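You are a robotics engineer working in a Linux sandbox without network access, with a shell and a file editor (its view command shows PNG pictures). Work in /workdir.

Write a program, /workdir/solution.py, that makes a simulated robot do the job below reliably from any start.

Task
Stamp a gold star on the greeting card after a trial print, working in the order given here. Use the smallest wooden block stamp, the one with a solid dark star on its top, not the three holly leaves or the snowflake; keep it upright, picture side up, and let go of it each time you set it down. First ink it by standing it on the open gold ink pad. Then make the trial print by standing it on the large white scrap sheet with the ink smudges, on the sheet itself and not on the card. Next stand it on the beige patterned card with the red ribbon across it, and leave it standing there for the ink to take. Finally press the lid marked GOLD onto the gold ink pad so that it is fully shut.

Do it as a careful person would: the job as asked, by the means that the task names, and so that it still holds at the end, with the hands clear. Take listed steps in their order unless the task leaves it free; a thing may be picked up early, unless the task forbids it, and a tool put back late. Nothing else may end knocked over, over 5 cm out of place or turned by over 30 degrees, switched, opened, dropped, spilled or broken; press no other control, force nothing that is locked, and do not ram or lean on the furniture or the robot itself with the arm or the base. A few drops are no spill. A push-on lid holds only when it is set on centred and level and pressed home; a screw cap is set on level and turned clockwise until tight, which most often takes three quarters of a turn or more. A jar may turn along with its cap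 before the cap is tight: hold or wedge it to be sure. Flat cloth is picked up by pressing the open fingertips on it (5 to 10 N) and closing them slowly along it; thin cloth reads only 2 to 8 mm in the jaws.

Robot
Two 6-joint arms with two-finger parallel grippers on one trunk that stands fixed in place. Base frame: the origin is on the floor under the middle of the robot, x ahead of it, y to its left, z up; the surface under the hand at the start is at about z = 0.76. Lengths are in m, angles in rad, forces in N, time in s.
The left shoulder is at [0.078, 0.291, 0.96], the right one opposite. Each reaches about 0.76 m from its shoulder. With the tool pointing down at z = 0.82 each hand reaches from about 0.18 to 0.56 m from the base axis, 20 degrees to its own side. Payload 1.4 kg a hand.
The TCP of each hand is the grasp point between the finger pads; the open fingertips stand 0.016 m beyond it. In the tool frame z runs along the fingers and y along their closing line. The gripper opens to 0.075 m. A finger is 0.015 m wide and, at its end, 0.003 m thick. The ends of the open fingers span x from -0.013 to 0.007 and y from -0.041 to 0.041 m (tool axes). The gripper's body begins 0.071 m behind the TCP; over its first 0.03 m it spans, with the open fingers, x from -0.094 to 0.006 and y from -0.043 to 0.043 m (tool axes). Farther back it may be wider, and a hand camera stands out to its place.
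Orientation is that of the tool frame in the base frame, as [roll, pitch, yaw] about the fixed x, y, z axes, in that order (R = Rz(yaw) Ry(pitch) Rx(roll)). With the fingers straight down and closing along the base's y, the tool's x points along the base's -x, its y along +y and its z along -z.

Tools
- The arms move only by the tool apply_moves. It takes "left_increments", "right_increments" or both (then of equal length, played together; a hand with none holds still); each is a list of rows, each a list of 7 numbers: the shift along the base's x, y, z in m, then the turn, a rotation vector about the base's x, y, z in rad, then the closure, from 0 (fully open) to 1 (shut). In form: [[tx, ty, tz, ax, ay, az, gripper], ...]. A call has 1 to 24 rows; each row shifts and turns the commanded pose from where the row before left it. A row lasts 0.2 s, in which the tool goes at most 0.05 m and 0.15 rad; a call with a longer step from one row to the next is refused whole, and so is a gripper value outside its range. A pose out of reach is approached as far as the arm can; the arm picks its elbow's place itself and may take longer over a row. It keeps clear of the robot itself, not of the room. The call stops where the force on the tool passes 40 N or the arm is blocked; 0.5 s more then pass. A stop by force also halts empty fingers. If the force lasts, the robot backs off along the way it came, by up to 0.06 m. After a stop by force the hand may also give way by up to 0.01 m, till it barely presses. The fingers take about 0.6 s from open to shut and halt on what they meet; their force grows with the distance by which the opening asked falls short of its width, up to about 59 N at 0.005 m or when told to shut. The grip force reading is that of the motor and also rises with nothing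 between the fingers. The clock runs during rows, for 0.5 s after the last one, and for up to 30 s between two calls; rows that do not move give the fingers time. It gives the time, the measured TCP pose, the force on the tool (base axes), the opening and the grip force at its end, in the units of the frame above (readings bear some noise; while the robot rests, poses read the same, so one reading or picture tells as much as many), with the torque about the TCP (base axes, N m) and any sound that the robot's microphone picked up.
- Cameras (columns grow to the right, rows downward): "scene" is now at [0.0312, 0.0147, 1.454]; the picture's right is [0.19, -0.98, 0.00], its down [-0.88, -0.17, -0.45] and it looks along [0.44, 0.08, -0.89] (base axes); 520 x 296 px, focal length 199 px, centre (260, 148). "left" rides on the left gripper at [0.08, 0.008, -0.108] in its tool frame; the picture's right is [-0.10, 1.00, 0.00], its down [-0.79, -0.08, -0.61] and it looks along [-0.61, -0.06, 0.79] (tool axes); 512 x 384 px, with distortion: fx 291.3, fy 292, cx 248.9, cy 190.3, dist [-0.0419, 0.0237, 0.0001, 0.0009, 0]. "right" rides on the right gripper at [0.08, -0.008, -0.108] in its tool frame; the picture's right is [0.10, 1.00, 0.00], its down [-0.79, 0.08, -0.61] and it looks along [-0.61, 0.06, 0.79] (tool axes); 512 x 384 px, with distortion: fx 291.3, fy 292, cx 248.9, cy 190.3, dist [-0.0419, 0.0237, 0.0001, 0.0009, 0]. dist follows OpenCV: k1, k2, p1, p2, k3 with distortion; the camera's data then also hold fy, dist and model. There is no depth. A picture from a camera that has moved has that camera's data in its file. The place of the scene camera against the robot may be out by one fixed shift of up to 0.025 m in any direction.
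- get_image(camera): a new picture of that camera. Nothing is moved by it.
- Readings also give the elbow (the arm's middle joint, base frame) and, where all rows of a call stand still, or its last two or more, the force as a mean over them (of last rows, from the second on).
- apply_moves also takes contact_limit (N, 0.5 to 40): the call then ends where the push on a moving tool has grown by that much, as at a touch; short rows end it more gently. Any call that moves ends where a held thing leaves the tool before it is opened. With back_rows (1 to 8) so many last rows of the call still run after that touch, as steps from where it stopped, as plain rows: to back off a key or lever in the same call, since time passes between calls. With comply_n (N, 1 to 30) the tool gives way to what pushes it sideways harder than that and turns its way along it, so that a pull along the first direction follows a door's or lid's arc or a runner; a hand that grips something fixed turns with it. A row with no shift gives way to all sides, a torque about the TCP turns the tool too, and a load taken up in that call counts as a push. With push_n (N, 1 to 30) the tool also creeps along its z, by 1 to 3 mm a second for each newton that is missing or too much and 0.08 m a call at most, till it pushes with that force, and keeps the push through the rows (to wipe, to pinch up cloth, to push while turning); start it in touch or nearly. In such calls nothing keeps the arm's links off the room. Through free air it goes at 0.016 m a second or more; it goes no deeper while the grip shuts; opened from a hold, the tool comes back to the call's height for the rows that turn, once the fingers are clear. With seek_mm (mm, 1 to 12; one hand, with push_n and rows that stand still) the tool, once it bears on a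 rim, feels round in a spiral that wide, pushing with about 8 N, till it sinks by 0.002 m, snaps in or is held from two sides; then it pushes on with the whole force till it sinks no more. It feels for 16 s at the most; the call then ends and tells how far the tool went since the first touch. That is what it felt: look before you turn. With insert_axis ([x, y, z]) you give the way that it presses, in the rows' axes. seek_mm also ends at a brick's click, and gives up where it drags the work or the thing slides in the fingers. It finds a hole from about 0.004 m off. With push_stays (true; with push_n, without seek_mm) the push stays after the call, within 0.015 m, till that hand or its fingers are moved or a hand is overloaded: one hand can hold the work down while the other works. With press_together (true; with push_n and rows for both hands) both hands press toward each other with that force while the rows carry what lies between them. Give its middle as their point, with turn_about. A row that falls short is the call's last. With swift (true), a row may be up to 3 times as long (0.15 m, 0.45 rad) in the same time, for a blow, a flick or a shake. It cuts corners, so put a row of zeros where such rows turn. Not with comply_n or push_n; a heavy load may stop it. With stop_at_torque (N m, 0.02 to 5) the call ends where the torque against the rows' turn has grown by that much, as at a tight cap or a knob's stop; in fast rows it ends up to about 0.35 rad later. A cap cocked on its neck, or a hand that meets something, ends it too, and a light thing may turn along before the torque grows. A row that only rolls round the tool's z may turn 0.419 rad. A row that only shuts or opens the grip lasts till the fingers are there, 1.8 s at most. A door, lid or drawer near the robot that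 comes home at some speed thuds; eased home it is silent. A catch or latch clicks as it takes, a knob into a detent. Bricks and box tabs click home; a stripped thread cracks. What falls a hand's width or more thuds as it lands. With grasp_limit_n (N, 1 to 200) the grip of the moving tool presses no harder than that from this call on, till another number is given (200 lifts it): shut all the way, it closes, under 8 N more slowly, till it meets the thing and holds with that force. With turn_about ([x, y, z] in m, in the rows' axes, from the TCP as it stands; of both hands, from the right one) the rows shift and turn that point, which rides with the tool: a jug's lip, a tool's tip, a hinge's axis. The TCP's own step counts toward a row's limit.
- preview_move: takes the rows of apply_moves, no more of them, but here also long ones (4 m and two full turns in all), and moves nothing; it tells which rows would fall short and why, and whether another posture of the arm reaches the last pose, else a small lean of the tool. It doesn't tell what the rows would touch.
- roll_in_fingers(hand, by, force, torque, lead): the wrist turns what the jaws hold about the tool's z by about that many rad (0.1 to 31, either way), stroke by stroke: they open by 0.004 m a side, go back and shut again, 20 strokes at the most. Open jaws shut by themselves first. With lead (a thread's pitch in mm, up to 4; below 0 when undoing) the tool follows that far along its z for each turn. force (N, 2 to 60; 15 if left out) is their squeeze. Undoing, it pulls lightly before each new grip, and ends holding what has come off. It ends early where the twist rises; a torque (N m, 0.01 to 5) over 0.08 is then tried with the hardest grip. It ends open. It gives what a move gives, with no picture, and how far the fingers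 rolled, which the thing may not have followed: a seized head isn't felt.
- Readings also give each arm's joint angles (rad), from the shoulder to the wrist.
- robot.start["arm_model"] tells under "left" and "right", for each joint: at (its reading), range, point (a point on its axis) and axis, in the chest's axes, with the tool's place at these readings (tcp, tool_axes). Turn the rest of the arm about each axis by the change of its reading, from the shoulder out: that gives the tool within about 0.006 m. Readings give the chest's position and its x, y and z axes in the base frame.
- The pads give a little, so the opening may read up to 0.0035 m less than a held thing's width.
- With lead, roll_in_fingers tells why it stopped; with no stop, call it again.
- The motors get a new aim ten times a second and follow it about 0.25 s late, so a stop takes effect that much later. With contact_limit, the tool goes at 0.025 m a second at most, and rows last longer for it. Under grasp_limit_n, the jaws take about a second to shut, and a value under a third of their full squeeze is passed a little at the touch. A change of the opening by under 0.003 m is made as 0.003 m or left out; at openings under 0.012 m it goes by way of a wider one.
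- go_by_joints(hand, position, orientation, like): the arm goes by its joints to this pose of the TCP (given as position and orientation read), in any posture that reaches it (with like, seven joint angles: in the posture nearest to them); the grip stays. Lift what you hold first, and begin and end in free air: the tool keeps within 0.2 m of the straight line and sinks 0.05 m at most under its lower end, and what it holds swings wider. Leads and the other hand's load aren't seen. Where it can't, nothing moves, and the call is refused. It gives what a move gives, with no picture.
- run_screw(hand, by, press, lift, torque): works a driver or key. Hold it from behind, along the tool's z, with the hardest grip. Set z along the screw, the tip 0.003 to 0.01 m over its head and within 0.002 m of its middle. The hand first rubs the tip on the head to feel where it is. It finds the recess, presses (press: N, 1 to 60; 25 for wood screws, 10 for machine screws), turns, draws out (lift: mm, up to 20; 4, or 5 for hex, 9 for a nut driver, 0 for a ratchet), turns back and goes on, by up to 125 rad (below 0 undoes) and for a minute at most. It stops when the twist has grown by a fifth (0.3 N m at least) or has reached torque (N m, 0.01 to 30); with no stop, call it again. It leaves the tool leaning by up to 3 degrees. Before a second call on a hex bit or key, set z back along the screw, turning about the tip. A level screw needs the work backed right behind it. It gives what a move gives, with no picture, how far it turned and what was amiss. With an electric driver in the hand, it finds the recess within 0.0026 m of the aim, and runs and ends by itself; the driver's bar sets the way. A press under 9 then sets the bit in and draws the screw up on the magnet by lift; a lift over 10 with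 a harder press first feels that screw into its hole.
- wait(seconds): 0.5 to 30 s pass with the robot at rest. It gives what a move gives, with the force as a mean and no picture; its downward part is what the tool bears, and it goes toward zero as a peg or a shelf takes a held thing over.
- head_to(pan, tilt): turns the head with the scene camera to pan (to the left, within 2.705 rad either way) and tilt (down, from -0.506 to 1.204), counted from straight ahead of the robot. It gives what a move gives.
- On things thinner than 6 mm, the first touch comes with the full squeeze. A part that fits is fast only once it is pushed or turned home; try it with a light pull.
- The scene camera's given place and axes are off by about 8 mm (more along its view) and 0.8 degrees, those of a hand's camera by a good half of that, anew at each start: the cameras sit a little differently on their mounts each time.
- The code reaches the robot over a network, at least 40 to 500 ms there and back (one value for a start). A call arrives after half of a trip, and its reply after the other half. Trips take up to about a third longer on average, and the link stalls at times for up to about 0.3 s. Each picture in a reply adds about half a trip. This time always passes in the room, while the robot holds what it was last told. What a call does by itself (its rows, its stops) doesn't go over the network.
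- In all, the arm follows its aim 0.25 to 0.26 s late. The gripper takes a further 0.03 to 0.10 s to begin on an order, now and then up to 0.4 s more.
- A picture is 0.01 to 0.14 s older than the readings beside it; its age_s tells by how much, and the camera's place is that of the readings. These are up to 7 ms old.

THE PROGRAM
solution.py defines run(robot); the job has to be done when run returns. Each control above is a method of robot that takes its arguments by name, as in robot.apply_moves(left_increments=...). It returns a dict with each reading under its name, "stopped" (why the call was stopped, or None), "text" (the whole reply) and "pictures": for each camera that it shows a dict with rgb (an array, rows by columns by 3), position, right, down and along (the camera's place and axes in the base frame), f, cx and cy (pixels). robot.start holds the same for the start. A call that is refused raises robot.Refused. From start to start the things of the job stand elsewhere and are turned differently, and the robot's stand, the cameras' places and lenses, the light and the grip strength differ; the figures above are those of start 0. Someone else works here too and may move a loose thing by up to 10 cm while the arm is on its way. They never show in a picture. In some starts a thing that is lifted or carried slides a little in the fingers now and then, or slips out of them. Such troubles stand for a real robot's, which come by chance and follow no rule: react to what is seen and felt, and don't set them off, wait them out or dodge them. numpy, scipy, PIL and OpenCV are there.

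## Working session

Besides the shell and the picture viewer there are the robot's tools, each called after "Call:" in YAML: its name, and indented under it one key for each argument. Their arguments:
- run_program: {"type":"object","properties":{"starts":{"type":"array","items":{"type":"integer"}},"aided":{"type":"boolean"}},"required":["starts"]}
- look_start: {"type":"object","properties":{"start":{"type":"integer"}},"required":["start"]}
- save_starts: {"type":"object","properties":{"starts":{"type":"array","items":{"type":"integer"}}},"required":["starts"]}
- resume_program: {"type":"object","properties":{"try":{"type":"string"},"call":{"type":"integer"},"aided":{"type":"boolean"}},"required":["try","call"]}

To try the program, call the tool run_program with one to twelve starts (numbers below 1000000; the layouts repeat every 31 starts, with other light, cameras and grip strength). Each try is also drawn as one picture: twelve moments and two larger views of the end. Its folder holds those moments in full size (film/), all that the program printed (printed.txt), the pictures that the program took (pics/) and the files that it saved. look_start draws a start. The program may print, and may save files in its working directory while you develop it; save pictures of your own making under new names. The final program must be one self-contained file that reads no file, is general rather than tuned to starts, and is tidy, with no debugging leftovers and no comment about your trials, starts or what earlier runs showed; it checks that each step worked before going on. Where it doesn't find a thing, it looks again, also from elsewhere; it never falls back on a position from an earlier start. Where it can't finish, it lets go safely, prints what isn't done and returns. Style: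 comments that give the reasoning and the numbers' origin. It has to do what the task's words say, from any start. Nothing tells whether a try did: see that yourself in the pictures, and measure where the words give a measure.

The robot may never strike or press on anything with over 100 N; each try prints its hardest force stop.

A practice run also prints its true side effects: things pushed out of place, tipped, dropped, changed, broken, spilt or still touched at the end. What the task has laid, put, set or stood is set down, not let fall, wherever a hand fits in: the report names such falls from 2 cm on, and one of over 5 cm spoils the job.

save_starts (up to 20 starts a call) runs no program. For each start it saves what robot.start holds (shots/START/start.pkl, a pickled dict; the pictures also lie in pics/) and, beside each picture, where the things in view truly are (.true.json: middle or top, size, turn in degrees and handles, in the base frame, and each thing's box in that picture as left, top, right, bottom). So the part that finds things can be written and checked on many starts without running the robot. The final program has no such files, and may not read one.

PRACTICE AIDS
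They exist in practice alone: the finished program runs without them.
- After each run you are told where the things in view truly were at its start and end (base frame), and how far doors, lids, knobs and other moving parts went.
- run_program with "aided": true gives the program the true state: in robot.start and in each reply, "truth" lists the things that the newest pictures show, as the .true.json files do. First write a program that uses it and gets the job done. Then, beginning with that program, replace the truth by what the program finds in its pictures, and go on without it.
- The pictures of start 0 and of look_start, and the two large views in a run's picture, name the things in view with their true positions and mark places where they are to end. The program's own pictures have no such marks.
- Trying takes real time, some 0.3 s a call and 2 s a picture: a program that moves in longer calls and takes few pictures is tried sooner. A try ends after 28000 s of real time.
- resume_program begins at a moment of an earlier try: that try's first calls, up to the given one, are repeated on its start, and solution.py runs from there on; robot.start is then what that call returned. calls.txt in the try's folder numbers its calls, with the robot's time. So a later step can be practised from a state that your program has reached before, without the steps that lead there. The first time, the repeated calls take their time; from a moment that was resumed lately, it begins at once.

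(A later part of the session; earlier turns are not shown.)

Call:
run_program:
  starts: [203,140,141,142,143,144,145,146]
  aided: true

```text
start 203: the program ran to its end; ended at 90 s after 57 calls; force stops 0; side effects: none; picture: runs/044_start203/film.png
truly, at the start (base frame, m): star stamp middle [0.392, -0.167, 0.772], turned 113.0 degrees; gold ink pad middle [0.493, -0.109, 0.768], turned 71.0 degrees; scrap card sheet middle [0.404, 0.146, 0.76], turned 88.0 degrees; acetate card front middle [0.405, 0.182, 0.761], turned 43.0 degrees; brown ink pad lid middle [0.35, -0.415, 0.773], turned 178.0 degrees; brown ink pad middle [0.35, -0.415, 0.768], turned 178.0 degrees; red ink pad lid middle [0.335, -0.32, 0.773], turned 92.0 degrees; embossing machine crank middle [0.525, -0.456, 0.906], turned to 0.0 degrees (shut 0.0, open 360.0); red ink pad middle [0.335, -0.32, 0.768], turned 92.0 degrees; gold ink pad lid middle [0.37, -0.07, 0.766], turned 90.0 degrees; navy eraser block middle [0.357, 0.37, 0.77], turned 76.0 degrees; white foam tape roll middle [0.386, 0.381, 0.782], turned 77.0 degrees; embossing machine roller middle [0.525, -0.595, 0.824], turned to 0.0 degrees (shut 0.0, open 360.0); gold border sticker middle [0.547, 0.184, 0.761], turned 108.0 degrees; embossing machine middle [0.525, -0.595, 0.849], turned 90.0 degrees; grey sanding block middle [0.469, 0.37, 0.78], turned 78.0 degrees
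truly, at the end (base frame, m): star stamp middle [0.392, -0.167, 0.772], turned 113.0 degrees; gold ink pad middle [0.493, -0.109, 0.768], turned 71.0 degrees; scrap card sheet middle [0.404, 0.146, 0.76], turned 88.0 degrees; acetate card front middle [0.405, 0.182, 0.761], turned 43.0 degrees; holly stamp middle [0.59, 0.03, 0.772], turned 90.0 degrees; gold ink pad lid middle [0.37, -0.07, 0.766], turned 90.0 degrees; brown ink pad lid middle [0.35, -0.415, 0.773], turned 178.0 degrees; gem sticker sheet middle [0.565, 0.188, 0.76], turned 108.0 degrees; square stamp block middle [0.61, -0.065, 0.766], turned 81.0 degrees; brown ink pad middle [0.35, -0.415, 0.768], turned 178.0 degrees; red ink pad lid middle [0.335, -0.32, 0.773], turned 92.0 degrees; red ink pad middle [0.335, -0.32, 0.768], turned 92.0 degrees; pearl sticker sheet middle [0.55, 0.258, 0.76], turned 80.0 degrees; stamp scrubbing pad middle [0.7, 0.095, 0.767], turned 90.0 degrees; snowflake stamp middle [0.615, -0.15, 0.772], turned 102.0 degrees; green ink pad middle [0.695, -0.045, 0.768], turned 96.0 degrees
truly, parts that move: embossing machine crank turns from 0 (shut) to 360 (open) degrees: 0 at the start, 0 to 0 on the way, 0 at the end; embossing machine roller turns from 0 (shut) to 360 (open) degrees: 0 at the start, 0 to 0 on the way, 0 at the end; seal press lever turns from 24 (shut) to 0 (open) degrees: 24 at the start, 24 to 24 on the way, 24 at the end; stamping platform lid turns from 0 (shut) to 115 (open) degrees: -0.2 at the start, -0.2 to -0.2 on the way, -0.2 at the end

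start 140: the program ran to its end; ended at 92 s after 58 calls; force stops 0; side effects: none; picture: runs/044_start140/film.png
truly, at the start (base frame, m): star stamp middle [0.357, -0.229, 0.772], turned -87.0 degrees; gold ink pad middle [0.425, -0.112, 0.768], turned 116.0 degrees; scrap card sheet middle [0.354, 0.096, 0.76], turned 88.0 degrees; acetate card front middle [0.355, 0.131, 0.761], turned 43.0 degrees; gold ink pad lid middle [0.32, -0.12, 0.766], turned 90.0 degrees; gold border sticker middle [0.497, 0.134, 0.761], turned 108.0 degrees; gem sticker sheet middle [0.515, 0.138, 0.76], turned 108.0 degrees; navy eraser block middle [0.307, 0.32, 0.77], turned 76.0 degrees; white foam tape roll middle [0.336, 0.331, 0.782], turned 77.0 degrees; pearl sticker sheet middle [0.501, 0.207, 0.76], turned 80.0 degrees; grey sanding block middle [0.419, 0.32, 0.78], turned 78.0 degrees; clear plastic tray middle [0.38, 0.337, 0.775], turned 76.0 degrees; black foam stamping mat middle [0.395, 0.335, 0.77], turned 77.0 degrees; red ink pad lid middle [0.285, -0.37, 0.773], turned 92.0 degrees; holly stamp middle [0.54, -0.02, 0.772], turned 90.0 degrees; red ink pad middle [0.285, -0.37, 0.768], turned 92.0 degrees
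truly, at the end (base frame, m): star stamp middle [0.357, -0.229, 0.772], turned -87.0 degrees; gold ink pad middle [0.425, -0.112, 0.768], turned 116.0 degrees; scrap card sheet middle [0.354, 0.096, 0.76], turned 88.0 degrees; acetate card front middle [0.355, 0.131, 0.761], turned 43.0 degrees; holly stamp middle [0.54, -0.02, 0.772], turned 90.0 degrees; gem sticker sheet middle [0.515, 0.138, 0.76], turned 108.0 degrees; brown ink pad lid middle [0.3, -0.465, 0.773], turned 178.0 degrees; brown ink pad middle [0.3, -0.465, 0.768], turned 178.0 degrees; red ink pad lid middle [0.285, -0.37, 0.773], turned 92.0 degrees; pearl sticker sheet middle [0.501, 0.207, 0.76], turned 80.0 degrees; red ink pad middle [0.285, -0.37, 0.768], turned 92.0 degrees; stamp scrubbing pad middle [0.65, 0.045, 0.767], turned 90.0 degrees; square stamp block middle [0.56, -0.115, 0.766], turned 81.0 degrees; gold ink pad lid middle [0.32, -0.12, 0.766], turned 90.0 degrees; embossing machine crank middle [0.475, -0.506, 0.906], turned to 0.0 degrees (shut 0.0, open 360.0); green ink pad middle [0.645, -0.095, 0.768], turned 96.0 degrees
truly, parts that move: embossing machine crank turns from 0 (shut) to 360 (open) degrees: 0 at the start, 0 to 0 on the way, 0 at the end; stamping platform lid turns from 0 (shut) to 115 (open) degrees: -0.2 at the start, -0.2 to -0.2 on the way, -0.2 at the end; seal press lever turns from 24 (shut) to 0 (open) degrees: 24 at the start, 24 to 24 on the way, 24 at the end; tag punch lever turns from 24 (shut) to 0 (open) degrees: 24 at the start, 24 to 24 on the way, 24 at the end

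start 141: the program ran to its end; ended at 119 s after 59 calls; force stops 0; side effects: none; picture: runs/044_start141/film.png
truly, at the start (base frame, m): star stamp middle [0.392, -0.167, 0.772], turned 113.0 degrees; gold ink pad middle [0.493, -0.109, 0.768], turned 71.0 degrees; scrap card sheet middle [0.404, 0.146, 0.76], turned 88.0 degrees; acetate card front middle [0.405, 0.181, 0.761], turned 43.0 degrees; gold ink pad lid middle [0.37, -0.07, 0.766], turned 90.0 degrees; red ink pad lid middle [0.335, -0.32, 0.773], turned 92.0 degrees; red ink pad middle [0.335, -0.32, 0.768], turned 92.0 degrees; brown ink pad lid middle [0.35, -0.415, 0.773], turned 178.0 degrees; brown ink pad middle [0.35, -0.415, 0.768], turned 178.0 degrees; stamping platform lid middle [0.57, -0.29, 0.78], turned to -0.2 degrees (shut 0.0, open 115.0); greeting cling stamp middle [0.575, -0.29, 0.775], turned 90.0 degrees; stamping platform middle [0.57, -0.29, 0.772], turned 90.0 degrees; snowflake stamp middle [0.615, -0.15, 0.772], turned 102.0 degrees; embossing machine crank middle [0.525, -0.456, 0.906], turned to 0.0 degrees (shut 0.0, open 360.0); navy eraser block middle [0.357, 0.37, 0.77], turned 76.0 degrees; gold border sticker middle [0.547, 0.184, 0.761], turned 108.0 degrees
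truly, at the end (base frame, m): star stamp middle [0.392, -0.167, 0.772], turned 113.0 degrees; gold ink pad middle [0.493, -0.109, 0.768], turned 71.0 degrees; scrap card sheet middle [0.404, 0.146, 0.76], turned 88.0 degrees; acetate card front middle [0.405, 0.181, 0.761], turned 43.0 degrees; holly stamp middle [0.59, 0.03, 0.772], turned 90.0 degrees; gold ink pad lid middle [0.37, -0.07, 0.766], turned 90.0 degrees; brown ink pad lid middle [0.35, -0.415, 0.773], turned 178.0 degrees; gem sticker sheet middle [0.565, 0.188, 0.76], turned 108.0 degrees; brown ink pad middle [0.35, -0.415, 0.768], turned 178.0 degrees; square stamp block middle [0.61, -0.065, 0.766], turned 81.0 degrees; red ink pad lid middle [0.335, -0.32, 0.773], turned 92.0 degrees; red ink pad middle [0.335, -0.32, 0.768], turned 92.0 degrees; pearl sticker sheet middle [0.551, 0.257, 0.76], turned 80.0 degrees; stamp scrubbing pad middle [0.7, 0.095, 0.767], turned 90.0 degrees; snowflake stamp middle [0.615, -0.15, 0.772], turned 102.0 degrees; green ink pad middle [0.695, -0.045, 0.768], turned 96.0 degrees
truly, parts that move: stamping platform lid turns from 0 (shut) to 115 (open) degrees: -0.2 at the start, -0.2 to -0.2 on the way, -0.2 at the end; embossing machine crank turns from 0 (shut) to 360 (open) degrees: 0 at the start, 0 to 0 on the way, 0 at the end; seal press lever turns from 24 (shut) to 0 (open) degrees: 24 at the start, 24 to 24 on the way, 24 at the end; embossing machine roller turns from 0 (shut) to 360 (open) degrees: 0 at the start, 0 to 0 on the way, 0 at the end

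start 142: the program ran to its end; ended at 95 s after 58 calls; force stops 0; side effects: none; picture: runs/044_start142/film.png
truly, at the start (base frame, m): star stamp middle [0.449, -0.212, 0.772], turned 13.0 degrees; gold ink pad middle [0.508, -0.129, 0.768], turned 86.0 degrees; scrap card sheet middle [0.404, 0.096, 0.76], turned 88.0 degrees; acetate card front middle [0.405, 0.131, 0.761], turned 43.0 degrees; navy eraser block middle [0.357, 0.32, 0.77], turned 76.0 degrees; white foam tape roll middle [0.386, 0.331, 0.782], turned 77.0 degrees; gold border sticker middle [0.547, 0.134, 0.761], turned 108.0 degrees; gold ink pad lid middle [0.37, -0.12, 0.766], turned 90.0 degrees; grey sanding block middle [0.469, 0.32, 0.78], turned 78.0 degrees; pearl sticker sheet middle [0.551, 0.207, 0.76], turned 80.0 degrees; gem sticker sheet middle [0.565, 0.138, 0.76], turned 108.0 degrees; clear plastic tray middle [0.43, 0.337, 0.775], turned 76.0 degrees; black foam stamping mat middle [0.445, 0.335, 0.77], turned 77.0 degrees; red ink pad lid middle [0.335, -0.37, 0.773], turned 92.0 degrees; red ink pad middle [0.335, -0.37, 0.768], turned 92.0 degrees; holly stamp middle [0.59, -0.02, 0.772], turned 90.0 degrees
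truly, at the end (base frame, m): star stamp middle [0.449, -0.212, 0.772], turned 13.0 degrees; gold ink pad middle [0.508, -0.129, 0.768], turned 86.0 degrees; scrap card sheet middle [0.404, 0.096, 0.76], turned 88.0 degrees; acetate card front middle [0.405, 0.131, 0.761], turned 43.0 degrees; holly stamp middle [0.59, -0.02, 0.772], turned 90.0 degrees; gem sticker sheet middle [0.565, 0.138, 0.76], turned 108.0 degrees; brown ink pad lid middle [0.35, -0.465, 0.773], turned 178.0 degrees; red ink pad lid middle [0.335, -0.37, 0.773], turned 92.0 degrees; pearl sticker sheet middle [0.551, 0.207, 0.76], turned 80.0 degrees; brown ink pad middle [0.35, -0.465, 0.768], turned 178.0 degrees; red ink pad middle [0.335, -0.37, 0.768], turned 92.0 degrees; gold ink pad lid middle [0.37, -0.12, 0.766], turned 90.0 degrees; square stamp block middle [0.61, -0.115, 0.766], turned 81.0 degrees; stamp scrubbing pad middle [0.7, 0.045, 0.767], turned 90.0 degrees; grey sanding block middle [0.469, 0.32, 0.78], turned 78.0 degrees; green ink pad middle [0.695, -0.095, 0.768], turned 96.0 degrees
truly, parts that move: embossing machine crank turns from 0 (shut) to 360 (open) degrees: 0 at the start, 0 to 0 on the way, 0 at the end; seal press lever turns from 24 (shut) to 0 (open) degrees: 24 at the start, 24 to 24 on the way, 24 at the end; stamping platform lid turns from 0 (shut) to 115 (open) degrees: -0.2 at the start, -0.2 to -0.2 on the way, -0.2 at the end

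start 143: the program ran to its end; ended at 105 s after 57 calls; force stops 0; side effects: none; picture: runs/044_start143/film.png
truly, at the start (base frame, m): star stamp middle [0.331, -0.117, 0.772], turned 58.0 degrees; gold ink pad middle [0.422, -0.089, 0.768], turned 8.0 degrees; scrap card sheet middle [0.354, 0.196, 0.76], turned 88.0 degrees; acetate card front middle [0.355, 0.231, 0.761], turned 43.0 degrees; gold ink pad lid middle [0.32, -0.02, 0.766], turned 90.0 degrees; red ink pad lid middle [0.285, -0.27, 0.773], turned 92.0 degrees; red ink pad middle [0.285, -0.27, 0.768], turned 92.0 degrees; gold border sticker middle [0.497, 0.234, 0.761], turned 108.0 degrees; white foam tape roll middle [0.336, 0.431, 0.782], turned 77.0 degrees; gem sticker sheet middle [0.515, 0.238, 0.76], turned 108.0 degrees; navy eraser block middle [0.307, 0.42, 0.77], turned 76.0 degrees; pearl sticker sheet middle [0.501, 0.307, 0.76], turned 80.0 degrees; grey sanding block middle [0.419, 0.42, 0.78], turned 78.0 degrees; black foam stamping mat middle [0.395, 0.435, 0.77], turned 77.0 degrees; clear plastic tray middle [0.38, 0.437, 0.775], turned 76.0 degrees; stamping platform lid middle [0.52, -0.24, 0.78], turned to -0.2 degrees (shut 0.0, open 115.0)
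truly, at the end (base frame, m): star stamp middle [0.331, -0.117, 0.772], turned 58.0 degrees; gold ink pad middle [0.422, -0.089, 0.768], turned 8.0 degrees; scrap card sheet middle [0.354, 0.196, 0.76], turned 88.0 degrees; acetate card front middle [0.355, 0.231, 0.761], turned 43.0 degrees; holly stamp middle [0.54, 0.08, 0.772], turned 90.0 degrees; square stamp block middle [0.56, -0.015, 0.766], turned 81.0 degrees; gold ink pad lid middle [0.32, -0.02, 0.766], turned 90.0 degrees; brown ink pad lid middle [0.3, -0.365, 0.773], turned 178.0 degrees; brown ink pad middle [0.3, -0.365, 0.768], turned 178.0 degrees; snowflake stamp middle [0.565, -0.1, 0.772], turned 102.0 degrees; green ink pad middle [0.645, 0.005, 0.768], turned 96.0 degrees; gem sticker sheet middle [0.515, 0.238, 0.76], turned 108.0 degrees; stamp scrubbing pad middle [0.65, 0.145, 0.767], turned 90.0 degrees; red ink pad lid middle [0.285, -0.27, 0.773], turned 92.0 degrees; red ink pad middle [0.285, -0.27, 0.768], turned 92.0 degrees; embossing machine crank middle [0.476, -0.406, 0.906], turned to -0.1 degrees (shut 0.0, open 360.0)
truly, parts that move: stamping platform lid turns from 0 (shut) to 115 (open) degrees: -0.2 at the start, -0.2 to -0.2 on the way, -0.2 at the end; embossing machine crank turns from 0 (shut) to 360 (open) degrees: 0 at the start, -0.1 to 0 on the way, -0.1 at the end; seal press lever turns from 24 (shut) to 0 (open) degrees: 24 at the start, 24 to 24 on the way, 24 at the end; embossing machine roller turns from 0 (shut) to 360 (open) degrees: 0 at the start, 0 to 0 on the way, -0 at the end

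start 144: the program ran to its end; ended at 96 s after 58 calls; force stops 0; side effects: none; picture: runs/044_start144/film.png
truly, at the start (base frame, m): star stamp middle [0.434, -0.187, 0.772], turned 92.0 degrees; gold ink pad middle [0.501, -0.059, 0.768], turned -75.0 degrees; scrap card sheet middle [0.404, 0.146, 0.76], turned 88.0 degrees; acetate card front middle [0.405, 0.181, 0.761], turned 43.0 degrees; gold ink pad lid middle [0.37, -0.07, 0.766], turned 90.0 degrees; navy eraser block middle [0.357, 0.37, 0.77], turned 76.0 degrees; white foam tape roll middle [0.386, 0.381, 0.782], turned 77.0 degrees; gold border sticker middle [0.547, 0.184, 0.761], turned 108.0 degrees; red ink pad lid middle [0.335, -0.32, 0.773], turned 92.0 degrees; grey sanding block middle [0.469, 0.37, 0.78], turned 78.0 degrees; gem sticker sheet middle [0.565, 0.188, 0.76], turned 108.0 degrees; pearl sticker sheet middle [0.551, 0.257, 0.76], turned 80.0 degrees; red ink pad middle [0.335, -0.32, 0.768], turned 92.0 degrees; clear plastic tray middle [0.43, 0.387, 0.775], turned 76.0 degrees; black foam stamping mat middle [0.445, 0.385, 0.77], turned 77.0 degrees; holly stamp middle [0.59, 0.03, 0.772], turned 90.0 degrees
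truly, at the end (base frame, m): star stamp middle [0.434, -0.187, 0.772], turned 92.0 degrees; gold ink pad middle [0.501, -0.059, 0.768], turned -75.0 degrees; scrap card sheet middle [0.404, 0.146, 0.76], turned 88.0 degrees; acetate card front middle [0.405, 0.181, 0.761], turned 43.0 degrees; holly stamp middle [0.59, 0.03, 0.772], turned 90.0 degrees; gold ink pad lid middle [0.37, -0.07, 0.766], turned 90.0 degrees; brown ink pad lid middle [0.35, -0.415, 0.773], turned 178.0 degrees; brown ink pad middle [0.35, -0.415, 0.768], turned 178.0 degrees; gem sticker sheet middle [0.565, 0.188, 0.76], turned 108.0 degrees; square stamp block middle [0.61, -0.065, 0.766], turned 81.0 degrees; red ink pad lid middle [0.335, -0.32, 0.773], turned 92.0 degrees; red ink pad middle [0.335, -0.32, 0.768], turned 92.0 degrees; pearl sticker sheet middle [0.551, 0.257, 0.76], turned 80.0 degrees; snowflake stamp middle [0.615, -0.15, 0.772], turned 102.0 degrees; stamp scrubbing pad middle [0.7, 0.095, 0.767], turned 90.0 degrees; green ink pad middle [0.695, -0.045, 0.768], turned 96.0 degrees
truly, parts that move: embossing machine crank turns from 0 (shut) to 360 (open) degrees: 0 at the start, 0 to 0 on the way, 0 at the end; seal press lever turns from 24 (shut) to 0 (open) degrees: 24 at the start, 24 to 24 on the way, 24 at the end; stamping platform lid turns from 0 (shut) to 115 (open) degrees: -0.2 at the start, -0.2 to -0.2 on the way, -0.2 at the end; embossing machine roller turns from 0 (shut) to 360 (open) degrees: 0 at the start, 0 to 0 on the way, 0 at the end

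start 145: the program ran to its end; ended at 95 s after 59 calls; force stops 0; side effects: none; picture: runs/044_start145/film.png
truly, at the start (base frame, m): star stamp middle [0.401, -0.174, 0.772], turned -95.0 degrees; gold ink pad middle [0.542, -0.063, 0.768], turned 46.0 degrees; scrap card sheet middle [0.454, 0.146, 0.76], turned 88.0 degrees; acetate card front middle [0.455, 0.181, 0.761], turned 43.0 degrees; gold ink pad lid middle [0.42, -0.07, 0.766], turned 90.0 degrees; navy eraser block middle [0.407, 0.37, 0.77], turned 76.0 degrees; white foam tape roll middle [0.436, 0.381, 0.782], turned 77.0 degrees; red ink pad lid middle [0.385, -0.32, 0.773], turned 92.0 degrees; red ink pad middle [0.385, -0.32, 0.768], turned 92.0 degrees; gold border sticker middle [0.597, 0.184, 0.761], turned 108.0 degrees; clear plastic tray middle [0.48, 0.387, 0.775], turned 76.0 degrees; grey sanding block middle [0.519, 0.37, 0.78], turned 78.0 degrees; black foam stamping mat middle [0.495, 0.385, 0.77], turned 77.0 degrees; pearl sticker sheet middle [0.601, 0.257, 0.76], turned 80.0 degrees; gem sticker sheet middle [0.615, 0.188, 0.76], turned 108.0 degrees; brown ink pad lid middle [0.4, -0.415, 0.773], turned 178.0 degrees
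truly, at the end (base frame, m): star stamp middle [0.401, -0.174, 0.772], turned -95.0 degrees; gold ink pad middle [0.542, -0.063, 0.768], turned 46.0 degrees; scrap card sheet middle [0.454, 0.146, 0.76], turned 88.0 degrees; acetate card front middle [0.455, 0.181, 0.761], turned 43.0 degrees; gold ink pad lid middle [0.42, -0.07, 0.766], turned 90.0 degrees; holly stamp middle [0.64, 0.03, 0.772], turned 90.0 degrees; gem sticker sheet middle [0.615, 0.188, 0.76], turned 108.0 degrees; brown ink pad lid middle [0.4, -0.415, 0.773], turned 178.0 degrees; brown ink pad middle [0.4, -0.415, 0.768], turned 178.0 degrees; square stamp block middle [0.66, -0.065, 0.766], turned 81.0 degrees; red ink pad lid middle [0.385, -0.32, 0.773], turned 92.0 degrees; red ink pad middle [0.385, -0.32, 0.768], turned 92.0 degrees; pearl sticker sheet middle [0.601, 0.257, 0.76], turned 80.0 degrees; snowflake stamp middle [0.665, -0.15, 0.772], turned 102.0 degrees; stamp scrubbing pad middle [0.75, 0.095, 0.767], turned 90.0 degrees; green ink pad middle [0.745, -0.045, 0.768], turned 96.0 degrees
truly, parts that move: seal press lever turns from 24 (shut) to 0 (open) degrees: 24 at the start, 24 to 24 on the way, 24 at the end; stamping platform lid turns from 0 (shut) to 115 (open) degrees: -0.2 at the start, -0.2 to -0.2 on the way, -0.2 at the end; embossing machine crank turns from 0 (shut) to 360 (open) degrees: 0 at the start, 0 to 0 on the way, 0 at the end; embossing machine roller turns from 0 (shut) to 360 (open) degrees: 0 at the start, 0 to 0 on the way, 0 at the end

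start 146: the program ran to its end; ended at 98 s after 59 calls; force stops 0; side effects: none; picture: runs/044_start146/film.png
truly, at the start (base frame, m): star stamp middle [0.495, -0.173, 0.772], turned 3.0 degrees; gold ink pad middle [0.554, -0.061, 0.768], turned -140.0 degrees; scrap card sheet middle [0.454, 0.146, 0.76], turned 88.0 degrees; acetate card front middle [0.455, 0.181, 0.761], turned 43.0 degrees; gold ink pad lid middle [0.42, -0.07, 0.766], turned 90.0 degrees; red ink pad lid middle [0.385, -0.32, 0.773], turned 92.0 degrees; red ink pad middle [0.385, -0.32, 0.768], turned 92.0 degrees; brown ink pad lid middle [0.4, -0.415, 0.773], turned 178.0 degrees; brown ink pad middle [0.4, -0.415, 0.768], turned 178.0 degrees; navy eraser block middle [0.407, 0.37, 0.77], turned 76.0 degrees; stamping platform lid middle [0.62, -0.29, 0.78], turned to -0.2 degrees (shut 0.0, open 115.0); stamping platform middle [0.62, -0.29, 0.772], turned 90.0 degrees; greeting cling stamp middle [0.625, -0.29, 0.775], turned 90.0 degrees; white foam tape roll middle [0.436, 0.381, 0.782], turned 77.0 degrees; snowflake stamp middle [0.665, -0.15, 0.772], turned 102.0 degrees; square stamp block middle [0.66, -0.065, 0.766], turned 81.0 degrees
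truly, at the end (base frame, m): star stamp middle [0.495, -0.173, 0.772], turned 3.0 degrees; gold ink pad middle [0.554, -0.061, 0.768], turned -140.0 degrees; scrap card sheet middle [0.454, 0.146, 0.76], turned 88.0 degrees; acetate card front middle [0.455, 0.181, 0.761], turned 43.0 degrees; gold ink pad lid middle [0.42, -0.07, 0.766], turned 90.0 degrees; holly stamp middle [0.64, 0.03, 0.772], turned 90.0 degrees; gem sticker sheet middle [0.615, 0.188, 0.76], turned 108.0 degrees; brown ink pad lid middle [0.4, -0.415, 0.773], turned 178.0 degrees; square stamp block middle [0.66, -0.065, 0.766], turned 81.0 degrees; brown ink pad middle [0.4, -0.415, 0.768], turned 178.0 degrees; pearl sticker sheet middle [0.601, 0.257, 0.76], turned 80.0 degrees; red ink pad lid middle [0.385, -0.32, 0.773], turned 92.0 degrees; red ink pad middle [0.385, -0.32, 0.768], turned 92.0 degrees; snowflake stamp middle [0.665, -0.15, 0.772], turned 102.0 degrees; stamp scrubbing pad middle [0.75, 0.095, 0.767], turned 90.0 degrees; green ink pad middle [0.745, -0.045, 0.768], turned 96.0 degrees
truly, parts that move: stamping platform lid turns from 0 (shut) to 115 (open) degrees: -0.2 at the start, -0.2 to -0.2 on the way, -0.2 at the end; embossing machine crank turns from 0 (shut) to 360 (open) degrees: 0 at the start, 0 to 0 on the way, 0 at the end; seal press lever turns from 24 (shut) to 0 (open) degrees: 24 at the start, 24 to 24 on the way, 24 at the end; embossing machine roller turns from 0 (shut) to 360 (open) degrees: 0 at the start, 0 to 0 on the way, 0 at the end
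```

```bash
cd /workdir && ls && ls runs | tail -8 && wc -l dev/p1_vision.py dev/p2_arm.py dev/p3_job.py && cat dev/final.sh && cat dev/build.sh
```

```text
dev
dev_bak_026
dev_bak_037
dev_bak_039
pics
runs
shots
solution.py
start0
view
044_start140
044_start141
044_start142
044_start143
044_start144
044_start145
044_start146
044_start203
  568 dev/p1_vision.py
  338 dev/p2_arm.py
  543 dev/p3_job.py
 1449 total
#!/bin/bash
cd /workdir; cat dev/p1_vision.py dev/p2_arm.py dev/p3_job.py | grep -v 'self\.quality\|find_mount\.met' > solution.py; python3 -c "import ast;ast.parse(open('solution.py').read())"
#!/bin/bash
# usage: build.sh parts...
cd /workdir; cat dev/p1_vision.py dev/p2_arm.py "$@" > solution.py; python3 -c "import ast;ast.parse(open('solution.py').read())"
```

```bash
cd /workdir && sed -n 1,420p dev/p1_vision.py
```

```text
"""Ink the star stamp, make a trial print, stamp the card and shut the gold ink pad.

The arms' readings are off by millimetres and degrees, so all fine work is done relative to
the hand cameras: each thing is a small model of known size that is fitted to a picture, which
gives its place and also how the hand truly stands over the table. Every step starts from a
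fresh look and ends with one. Lengths are in m and angles in rad unless a name says otherwise.
"""
import copy
import itertools
from typing import NamedTuple

import cv2
import numpy as np
from scipy.spatial.transform import Rotation

TABLE_Z = 0.76  # from the task; the cameras measure the hand's height over it anew
UP = np.array([0.0, 0.0, 1.0])
inv = np.linalg.inv


# ---------------------------------------------------------------- frames

def turn(vector):
    return cv2.Rodrigues(np.array(vector, float))[0]


def turn_of(matrix):
    return Rotation.from_matrix(matrix).as_rotvec()


def frame(matrix=np.eye(3), place=(0, 0, 0)):
    pose = np.eye(4)
    pose[:3, :3], pose[:3, 3] = matrix, place
    return pose


def shift(x, y, z):
    return frame(place=(x, y, z))


def upright(place, yaw):
    return frame(turn(UP * yaw), place)


def apply(pose, points):
    return np.asarray(points) @ pose[:3, :3].T + pose[:3, 3]


def wrap(angle, period=2 * np.pi):
    return (angle + period / 2) % period - period / 2


def yaw_of(pose):
    return np.arctan2(pose[1, 0] - pose[0, 1], pose[0, 0] + pose[1, 1])


def toward(heading):
    return np.array([np.cos(heading), np.sin(heading), 0.0])


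def apart(a, b):
    """Level distance between two poses."""
    return np.linalg.norm(a[:2, 3] - b[:2, 3])


def grid(half_x, half_y, cell, z=0.0):
    """Points of a level patch, as rows (y) by columns (x) by 3."""
    x, y = np.meshgrid(*(np.arange(-round(h / cell), round(h / cell) + 1) * cell
                         for h in (half_x, half_y)))
    return np.stack([x, y, np.full_like(x, z)], -1)


# ---------------------------------------------------------------- pictures

RED, GREEN, BLUE = np.eye(3, dtype=np.float32)

# One open finger in the tool frame (x, y, z). The tip is as the task gives it, the rest is
# read off the hand pictures. First its outline near the tip, then the corners of its root.
FINGER_OUTLINE = np.array([[0.007, 0.0445, -0.0115], [0.007, 0.0403, 0.0157],
                           [0.007, 0.0375, 0.0157], [-0.004, 0.0375, 0.0157],
                           [-0.013, 0.0375, 0.0045]])
FINGER_ROOT = np.array([[0.007, 0.061, -0.036], [0.007, 0.064, -0.066], [-0.047, 0.0375, -0.04]])
MIRROR = np.array([1, -1, 1])
FULL_OPENING = 0.075


class View:
    """A hand camera's picture with a mask of the pixels that the gripper leaves free."""

    def __init__(self, picture):
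        self.rgb = cv2.GaussianBlur(picture["rgb"].astype(np.float32), (0, 0), 0.6)
        self.focal = np.array([picture["f"], picture["fy"]])
        self.centre = np.array([picture["cx"], picture["cy"]])
        self.dist = picture["dist"]
        self.free = np.zeros(self.rgb.shape[:2], np.float32)
        self.free[2:280, 2:-2] = 1  # the gripper's body fills the rows below

    def pixels(self, points):
        """Project points given in the camera's frame; the lens model is good to 55 degrees."""
        ray = np.clip(points[..., :2] / np.maximum(points[..., 2:], 1e-3), -1.5, 1.5)
        r2 = (ray ** 2).sum(-1, keepdims=True)
        k1, k2, p1, p2 = self.dist[:4]
        tangential = 2 * ray[..., :1] * ray[..., 1:] * [p1, p2] + (r2 + 2 * ray ** 2) * [p2, p1]
        return self.centre + self.focal * (ray * (1 + k1 * r2 + k2 * r2 ** 2) + tangential)

    def read(self, pixels):
        """Colours at these pixels, and whether each is in plain view."""
        pixels = pixels.astype(np.float32)
        return (cv2.remap(self.rgb, pixels, None, cv2.INTER_CUBIC),
                cv2.remap(self.free, pixels, None, cv2.INTER_NEAREST) > 0)

    def patch(self, pose, points):
        return self.read(self.pixels(apply(pose, points)))

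    def without(self, pose, corners):
        """This view less what a convex body in this pose hides."""
        view = copy.copy(self)
        view.free = self.free.copy()
        hull = cv2.convexHull(np.round(self.pixels(apply(pose, corners))).astype(np.int32))
        cv2.fillConvexPoly(view.free, hull, 0)
        cv2.polylines(view.free, [hull], True, 0, 4)
        return view

    def without_fingers(self, mount, opening):
        finger = np.vstack([FINGER_OUTLINE, FINGER_ROOT]) - [0, (FULL_OPENING - opening) / 2, 0]
        return self.without(inv(mount), finger).without(inv(mount), finger * MIRROR)


# ---------------------------------------------------------------- fitting a model to a picture

def improve(pose, misfit, prior, scale, steps):
    """Gauss-Newton steps on a pose; misfits well over `scale` count less (Cauchy weights)."""
    sizes = np.array([1e-4] * 3 + [3e-3] * 3)
    nudges = [frame(turn(d[3:]), d[:3]) for d in np.diag(sizes)]
    for _ in range(steps):
        weight = 1 / np.sqrt(1 + (misfit(pose) / scale) ** 2)
        here, *nudged = (np.r_[misfit(p) * weight, prior(p)]
                         for p in [pose] + [pose @ nudge for nudge in nudges])
        slopes = (np.array(nudged) - here).T / sizes
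        # The damping keeps a direction that the picture leaves open from running away.
        damping = np.diag([1 / 0.02] * 3 + [1 / 0.3] * 3) ** 2
        step = -np.linalg.solve(slopes.T @ slopes + damping, slopes.T @ here)
        pose = pose @ frame(turn(step[3:]), step[:3])
    return pose


def edge(start, end, colour, spacing=0.0025, margin=0.003, either=False):
    """Rows of (point, direction, colour, either) along a straight edge. The picture is higher in
    `colour` on the edge's left, as seen from the camera; with `either`, on one of its sides."""
    start, end = np.array(start, float), np.array(end, float)
    length = np.linalg.norm(end - start)
    along = np.linspace(margin, length - margin, max(2, int(length / spacing)))[:, None]
    direction = (end - start) / length
    return np.array([[*point, *direction, *colour, either] for point in start + along * direction])


def sides(half_x, half_y, z, x=0.0):
    """A level rectangle's sides as (start, end), anticlockwise from above."""
    corners = np.array([[x + half_x, -half_y, z], [x + half_x, half_y, z],
                        [x - half_x, half_y, z], [x - half_x, -half_y, z]])
    return [corners[[i, (i + 1) % 4]] for i in range(4)]


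def slant(side, eye):
    """Tangent of the angle under which the eye sees the wall under a side; below 0, hidden."""
    outward = np.cross(side[1] - side[0], UP)
    sight = eye - side[0]
    return sight @ outward / np.linalg.norm(outward) / sight[2]


def fit_edges(view, pose, edges, prior, reaches):
    """Move a model (pose in the camera's frame) onto the picture's edges, searching `reaches`
    pixels to either side in turn. Gives the pose, the share of the edges in view that were
    met within a pixel or 0.6 mm, and the share that is in view."""
    for reach in reaches:
        rows = edges(inv(pose)[:3, 3])
        points, colours, either = rows[:, :3], rows[:, 6:9], rows[:, 9:] > 0
        at = view.pixels(apply(pose, points))
        along = view.pixels(apply(pose, points + 1e-4 * rows[:, 3:6])) - at
        along /= np.linalg.norm(along, axis=1, keepdims=True) + 1e-12
        left = np.c_[along[:, 1], -along[:, 0]]
        offsets = np.arange(-reach - 1, reach + 1.1, 0.5)
        line = at[:, None] + offsets[:, None] * left[:, None]
        rgb, free = zip(*(view.read(line + k * along[:, None]) for k in (-1.3, 0, 1.3)))
        profile = np.einsum("nkc,nc->nk", np.mean(rgb, 0), colours)
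        free = np.all(free, 0)
        rise = (profile[:, 2:] - profile[:, :-2]) * (free[:, 2:] & free[:, :-2])
        rise = np.where(either, np.abs(rise), rise)
        seen = free[:, np.abs(offsets) <= 2].all(1)
        best = np.argmax(rise[:, 1:-1], 1) + 1
        before, peak, after = (rise[np.arange(len(best)), best + k] for k in (-1, 0, 1))
        fraction = 0.5 * (before - after) / np.minimum(before - 2 * peak + after, -1e-6)
        target = at + left * (offsets[best + 1] + 0.5 * np.clip(fraction, -1, 1))[:, None]
        # A rise of 4 grey levels a pixel stands clear of the cameras' grain.
        found = seen & (peak > 4) & (peak >= np.maximum(before, after))

        def misfit(p):
            return ((view.pixels(apply(p, points)) - target) * left).sum(1) * found

        pose = improve(pose, misfit, prior, max(0.5, reach / 4), 3)
    met = found & (np.abs(misfit(pose)) < max(1, 0.0006 * view.focal[0] / np.linalg.norm(pose[:3, 3])))
    return pose, met.sum() / max(seen.sum(), 1), seen.mean()


def standardised(values):
    return (values - values.mean()) / (values.std() + 1e-6)


def likeness(a, b):
    return float(np.mean(standardised(a) * standardised(b))) if len(a) > 20 else 0.0


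def within(points, half_x, half_y, x=0.0, y=0.0):
    return (np.abs(points[..., 0] - x) < half_x) & (np.abs(points[..., 1] - y) < half_y)


def tint(rgb, white):
    """Saturation and hue of a colour against a white in the same light. The hue is 0 for red,
    about 0.4 for brown and 0.7 for gold; glare pales a colour but leaves its hue."""
    red, green, blue = np.median(rgb, 0) / np.maximum(np.median(white, 0), 1)
    return (red - blue) / max(red, 1e-3), (green - blue) / max(red - blue, 1e-3)


# ---------------------------------------------------------------- the things

class Thing:
    """A box-like thing. Its frame has the origin in the middle of its foot, z up. Sizes are the
    things' own; the artwork on them was measured in pictures rectified to their tops."""
    cell = 0.002       # grain of the coarse search
    rim = 0.008        # width of the surroundings that belong to its look
    period = np.pi     # turn after which the drawing repeats
    colour = BLUE      # blue parts white from gold, wood and the table best

    def __init__(self):
        self.pose = None  # where it was last seen, in the base frame

    def share_in(self, view, pose):
        return view.patch(pose, grid(*self.half, 0.004, self.height))[1].mean()

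    def top(self, view, pose):
        """The points of its top that are in view, and their colours."""
        points = grid(*self.half, 0.001, self.height)
        rgb, free = view.patch(pose, points)
        return points[free], rgb[free]

    def corners(self):
        return np.array([[x * self.half[0], y * self.half[1], z * self.height]
                         for x in (-1, 1) for y in (-1, 1) for z in (0, 1)])

    def covers(self, place, margin=0.0):
        if self.pose is None:
            return np.zeros(np.shape(place)[:-1], bool)
        return within(apply(inv(self.pose), place), self.half[0] + margin, self.half[1] + margin)

    def guesses(self, view, camera, foot):
        """Likely poses, best first: the picture is laid flat onto the plane of the thing's top
        and its drawing is correlated with that in steps of 9 degrees."""
        ahead = camera[:3, 2] * [1, 1, 0]
        over = camera[2, 3] - foot - self.height
        middle = camera[:3, 3] - over * UP + 0.7 * over * ahead / np.linalg.norm(ahead)
        span = 1.1 * over + self.half[0]
        plane = grid(span, span, self.cell) + middle
        rgb, free = view.patch(inv(camera), plane)
        free = free.astype(np.float32)
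        image = (rgb @ self.colour - 100) * free
        reach = np.hypot(*self.half) + self.rim
        window = grid(reach, reach, self.cell)
        best, best_yaw = np.full(free.shape, -1.0), np.zeros(free.shape)

        def summed(values, kernel):
            return cv2.filter2D(values, -1, kernel.astype(np.float32), borderType=cv2.BORDER_CONSTANT)

        for yaw in np.arange(0, self.period - 0.01, np.radians(9)):
            points = window @ turn(UP * yaw)
            mask = within(points, self.half[0] + self.rim, self.half[1] + self.rim)
            drawn = cv2.GaussianBlur(self.drawing(points), (0, 0), 1.0) * mask
            count = summed(free, mask) + 1e-3
            image_sum, drawn_sum = summed(image, mask), summed(free, drawn)
            spread = (np.maximum(summed(image ** 2, mask) - image_sum ** 2 / count, 9 * count)
                      * np.maximum(summed(free, drawn ** 2) - drawn_sum ** 2 / count, 1e-3 * count))
            score = (summed(image, drawn) - image_sum * drawn_sum / count) / np.sqrt(spread)
            score[count < 0.6 * mask.sum()] = -1
            best_yaw[score > best] = yaw
            best = np.maximum(best, score)
        for _ in range(4):
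            row, column = np.unravel_index(np.argmax(best), best.shape)
            if best[row, column] < 0.45:
                return
            yield upright([*plane[row, column, :2], foot], best_yaw[row, column])
            cv2.circle(best, (int(column), int(row)), int(min(self.half) / self.cell), -1, -1)

    def fit(self, view, pose, prior, expected):
        """The pose that the picture gives near this one, or None if it isn't this thing. A narrow
        search comes first, since a wide one may catch on a neighbour's edge. Less is asked of a
        thing that is `expected` there, and it is sought up to 15 mm round: so far the readings
        drift over a longer move."""
        wide = (14, 9, 6, 4, 2.5, 2)
        starts = [(pose, (5, 3, 2, 2)), (pose, wide)]
        if expected:
            starts += [(pose @ shift(*0.009 * toward(angle)), wide) for angle in np.arange(6) * np.pi / 3]
        best, best_met = None, 0.7 if expected else 0.78
        for start, reaches in starts:
            fitted, met, seen = fit_edges(view, start, self.edges, prior, reaches)
            if best is None: self.quality = (met, seen)
            if met > best_met + 0.08 * (best is not None) and seen > (0.18 if expected else 0.55):
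                self.quality = (met, seen)
                if self.shows(view, fitted, sure=expected and met > 0.9):
                    best, best_met = fitted, met
            if best_met > 0.85:
                break
        return best


class Lid(Thing):
    name = "the GOLD lid"
    half, height = (0.048, 0.034), 0.012
    period = 2 * np.pi
    # Taken across its 68 mm (the 96 don't fit), with the fingertips down on the table; by choice
    # a little behind its middle, which leaves the camera more room to see past it.
    grip_period, grip_height, grip_opening = np.pi, 0.002, FULL_OPENING
    grip_places = (0.01, 0.025, 0.0)
    grip_doubt = 0.004             # how far the picture may correct its place in the fingers
    hover = 0.026                  # over its seat for the last look: well clear of the sponge
    band = (0.011, 0.028, -0.031)  # half sizes and middle of the label's gold band
    dot = 0.006                    # radius of the white dot in that band
    stems = (0.0157, 0.0267)       # x of the upright strokes of L and D

    def from_dot(self, points):
        return np.hypot(points[..., 0] - self.band[2], points[..., 1])

    def drawing(self, points):
        gold = within(points, *self.band) & (self.from_dot(points) > self.dot)
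        lettering = within(points, 0.026, 0.006, 0.011, 0.0055)
        return np.select([gold, lettering, within(points, *self.half)], [0.1, 0.6, 1.0], 0.3)

    def edges(self, eye):
        rows = [edge(*side, -BLUE) for side in sides(*self.band[:2], self.height, self.band[2])]
        # Where a grey wall shows beside the top, neither of its two edges is dependable.
        rows += [edge(*side, BLUE, either=True) for side in sides(*self.half, self.height)
                 if slant(side, eye) < 0.03]
        if np.linalg.norm(eye) < 0.22:  # near enough to make out a stroke of 2.5 mm
            for x in self.stems:
                rows += [edge(*(side + [0, 0.006, 0]), -BLUE, 0.001, 0.0)
                         for side in sides(0.0012, 0.0035, self.height, x)[::2]]
        for angle in np.linspace(0, 2 * np.pi, 12, endpoint=False):
            c, s = np.cos(angle), np.sin(angle)
            rows.append([[self.band[2] + self.dot * c, self.dot * s, self.height, -s, c, 0, *BLUE, False]])
        return np.vstack(rows)

    def shows(self, view, pose, sure):
        """The RED and BROWN lids bear the same label: the band's hue tells them apart. Glare may
        wash it out, which is let pass where the place and the edges make it `sure`."""
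        points, rgb = self.top(view, pose)
        gold = within(points, 0.009, 0.026, self.band[2]) & (self.from_dot(points) > 0.008)
        white = self.from_dot(points) < 0.004
        if gold.sum() < 100 or white.sum() < 10:
            return False
        saturation, hue = tint(rgb[gold], rgb[white])
        self.quality += (saturation, hue)
        return (saturation > 0.06 and 0.54 < hue < 0.95) or (sure and saturation < 0.3)


class Pad(Thing):
    name = "the gold ink pad"
    half, height = (0.048, 0.034), 0.0155
    ledge, lip = 0.007, 0.012   # heights of the base, where the lid seats, and of the lip inside it
    sponge = (0.040, 0.026)
    colour = 0.8 * RED - 1.2 * BLUE  # high on gold, low on the white base in light or shade
    rim = 0.002

    def drawing(self, points):
        return within(points, *self.sponge).astype(float)

    def outline(self, eye):
        """The sponge's outline: a wall's foot if it is seen, else its top. All corners are
        rounded by about a millimetre, which moves the outlines in."""
        return [side * [1, 1, 0] + (self.lip + 0.0003) * UP if slant(side, eye) > 0 else side
                for side in sides(*self.sponge, self.height - 0.001)]

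    def edges(self, eye):
        rows = []
        for inner, outer in zip(self.outline(eye), sides(*self.half, self.ledge - 0.001)):
            rows.append(edge(*inner, self.colour))
            if slant(outer, eye) > 0:
                outer[:, 2] = 0.0017
            # Seen very flat, the sponge hides the white base behind it; from close by, the foot
            # of the base's wall fades into its shadow.
            if slant(inner, eye) > -0.65 and (slant(outer, eye) < 0.1 or np.linalg.norm(eye) > 0.2):
                rows.append(edge(*outer, 1.2 * BLUE - 0.4 * RED, 0.004, 0.005))
        return np.vstack(rows)

    def shows(self, view, pose, sure):
        """A gold sponge, unlike the blue and green pads, inside a paler rim. The colour has to
        change right at the outline, else the fit has caught on the shadow of the lip. Sheen makes
        it uneven, which is let pass where the place and the edges make it `sure`."""
        def redness(rgb):
            return np.log((rgb @ RED + 5).clip(1) / (rgb @ BLUE + 5).clip(1))

        points, rgb = self.top(view, pose)
        ink, rim = within(points, 0.037, 0.023), ~within(points, 0.042, 0.028)
        if ink.sum() < 60 or rim.sum() < 100:
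            return False
        saturation, hue = tint(rgb[ink], rgb[rim][redness(rgb[rim]) <= np.median(redness(rgb[rim]))])
        score = likeness(redness(rgb[ink | rim]), ink[ink | rim].astype(float))
        rows = np.vstack([edge(*side, RED) for side in self.outline(inv(pose)[:3, 3])])
        inward = np.cross(UP, rows[:, None, 3:6]) * [[-0.012], [0.012]] * np.linalg.norm(pose[:3, 3])  # 3.5 px
        across, free = view.patch(pose, rows[:, None, :3] + inward)
        sharp = np.sum(free.all(1) & (np.diff(redness(across))[:, 0] > 0.15)) / max(free.all(1).sum(), 1)
        palest, middling = np.percentile(redness(rgb[ink]), [8, 50])  # a fit too wide takes in white
        self.quality += (saturation, hue, score, sharp, palest / middling)
        even = score > 0.7 and palest > 0.6 * middling
        return saturation > 0.2 and 0.4 < hue < 0.95 and sharp > 0.7 and (even or sure)


class Card(Thing):
    name = "the card"
    half, height = (0.059, 0.061), 0.001
    colour = RED - GREEN  # only its ribbon is red
    ribbon = 0.0095       # half width; it runs along x through the middle
```

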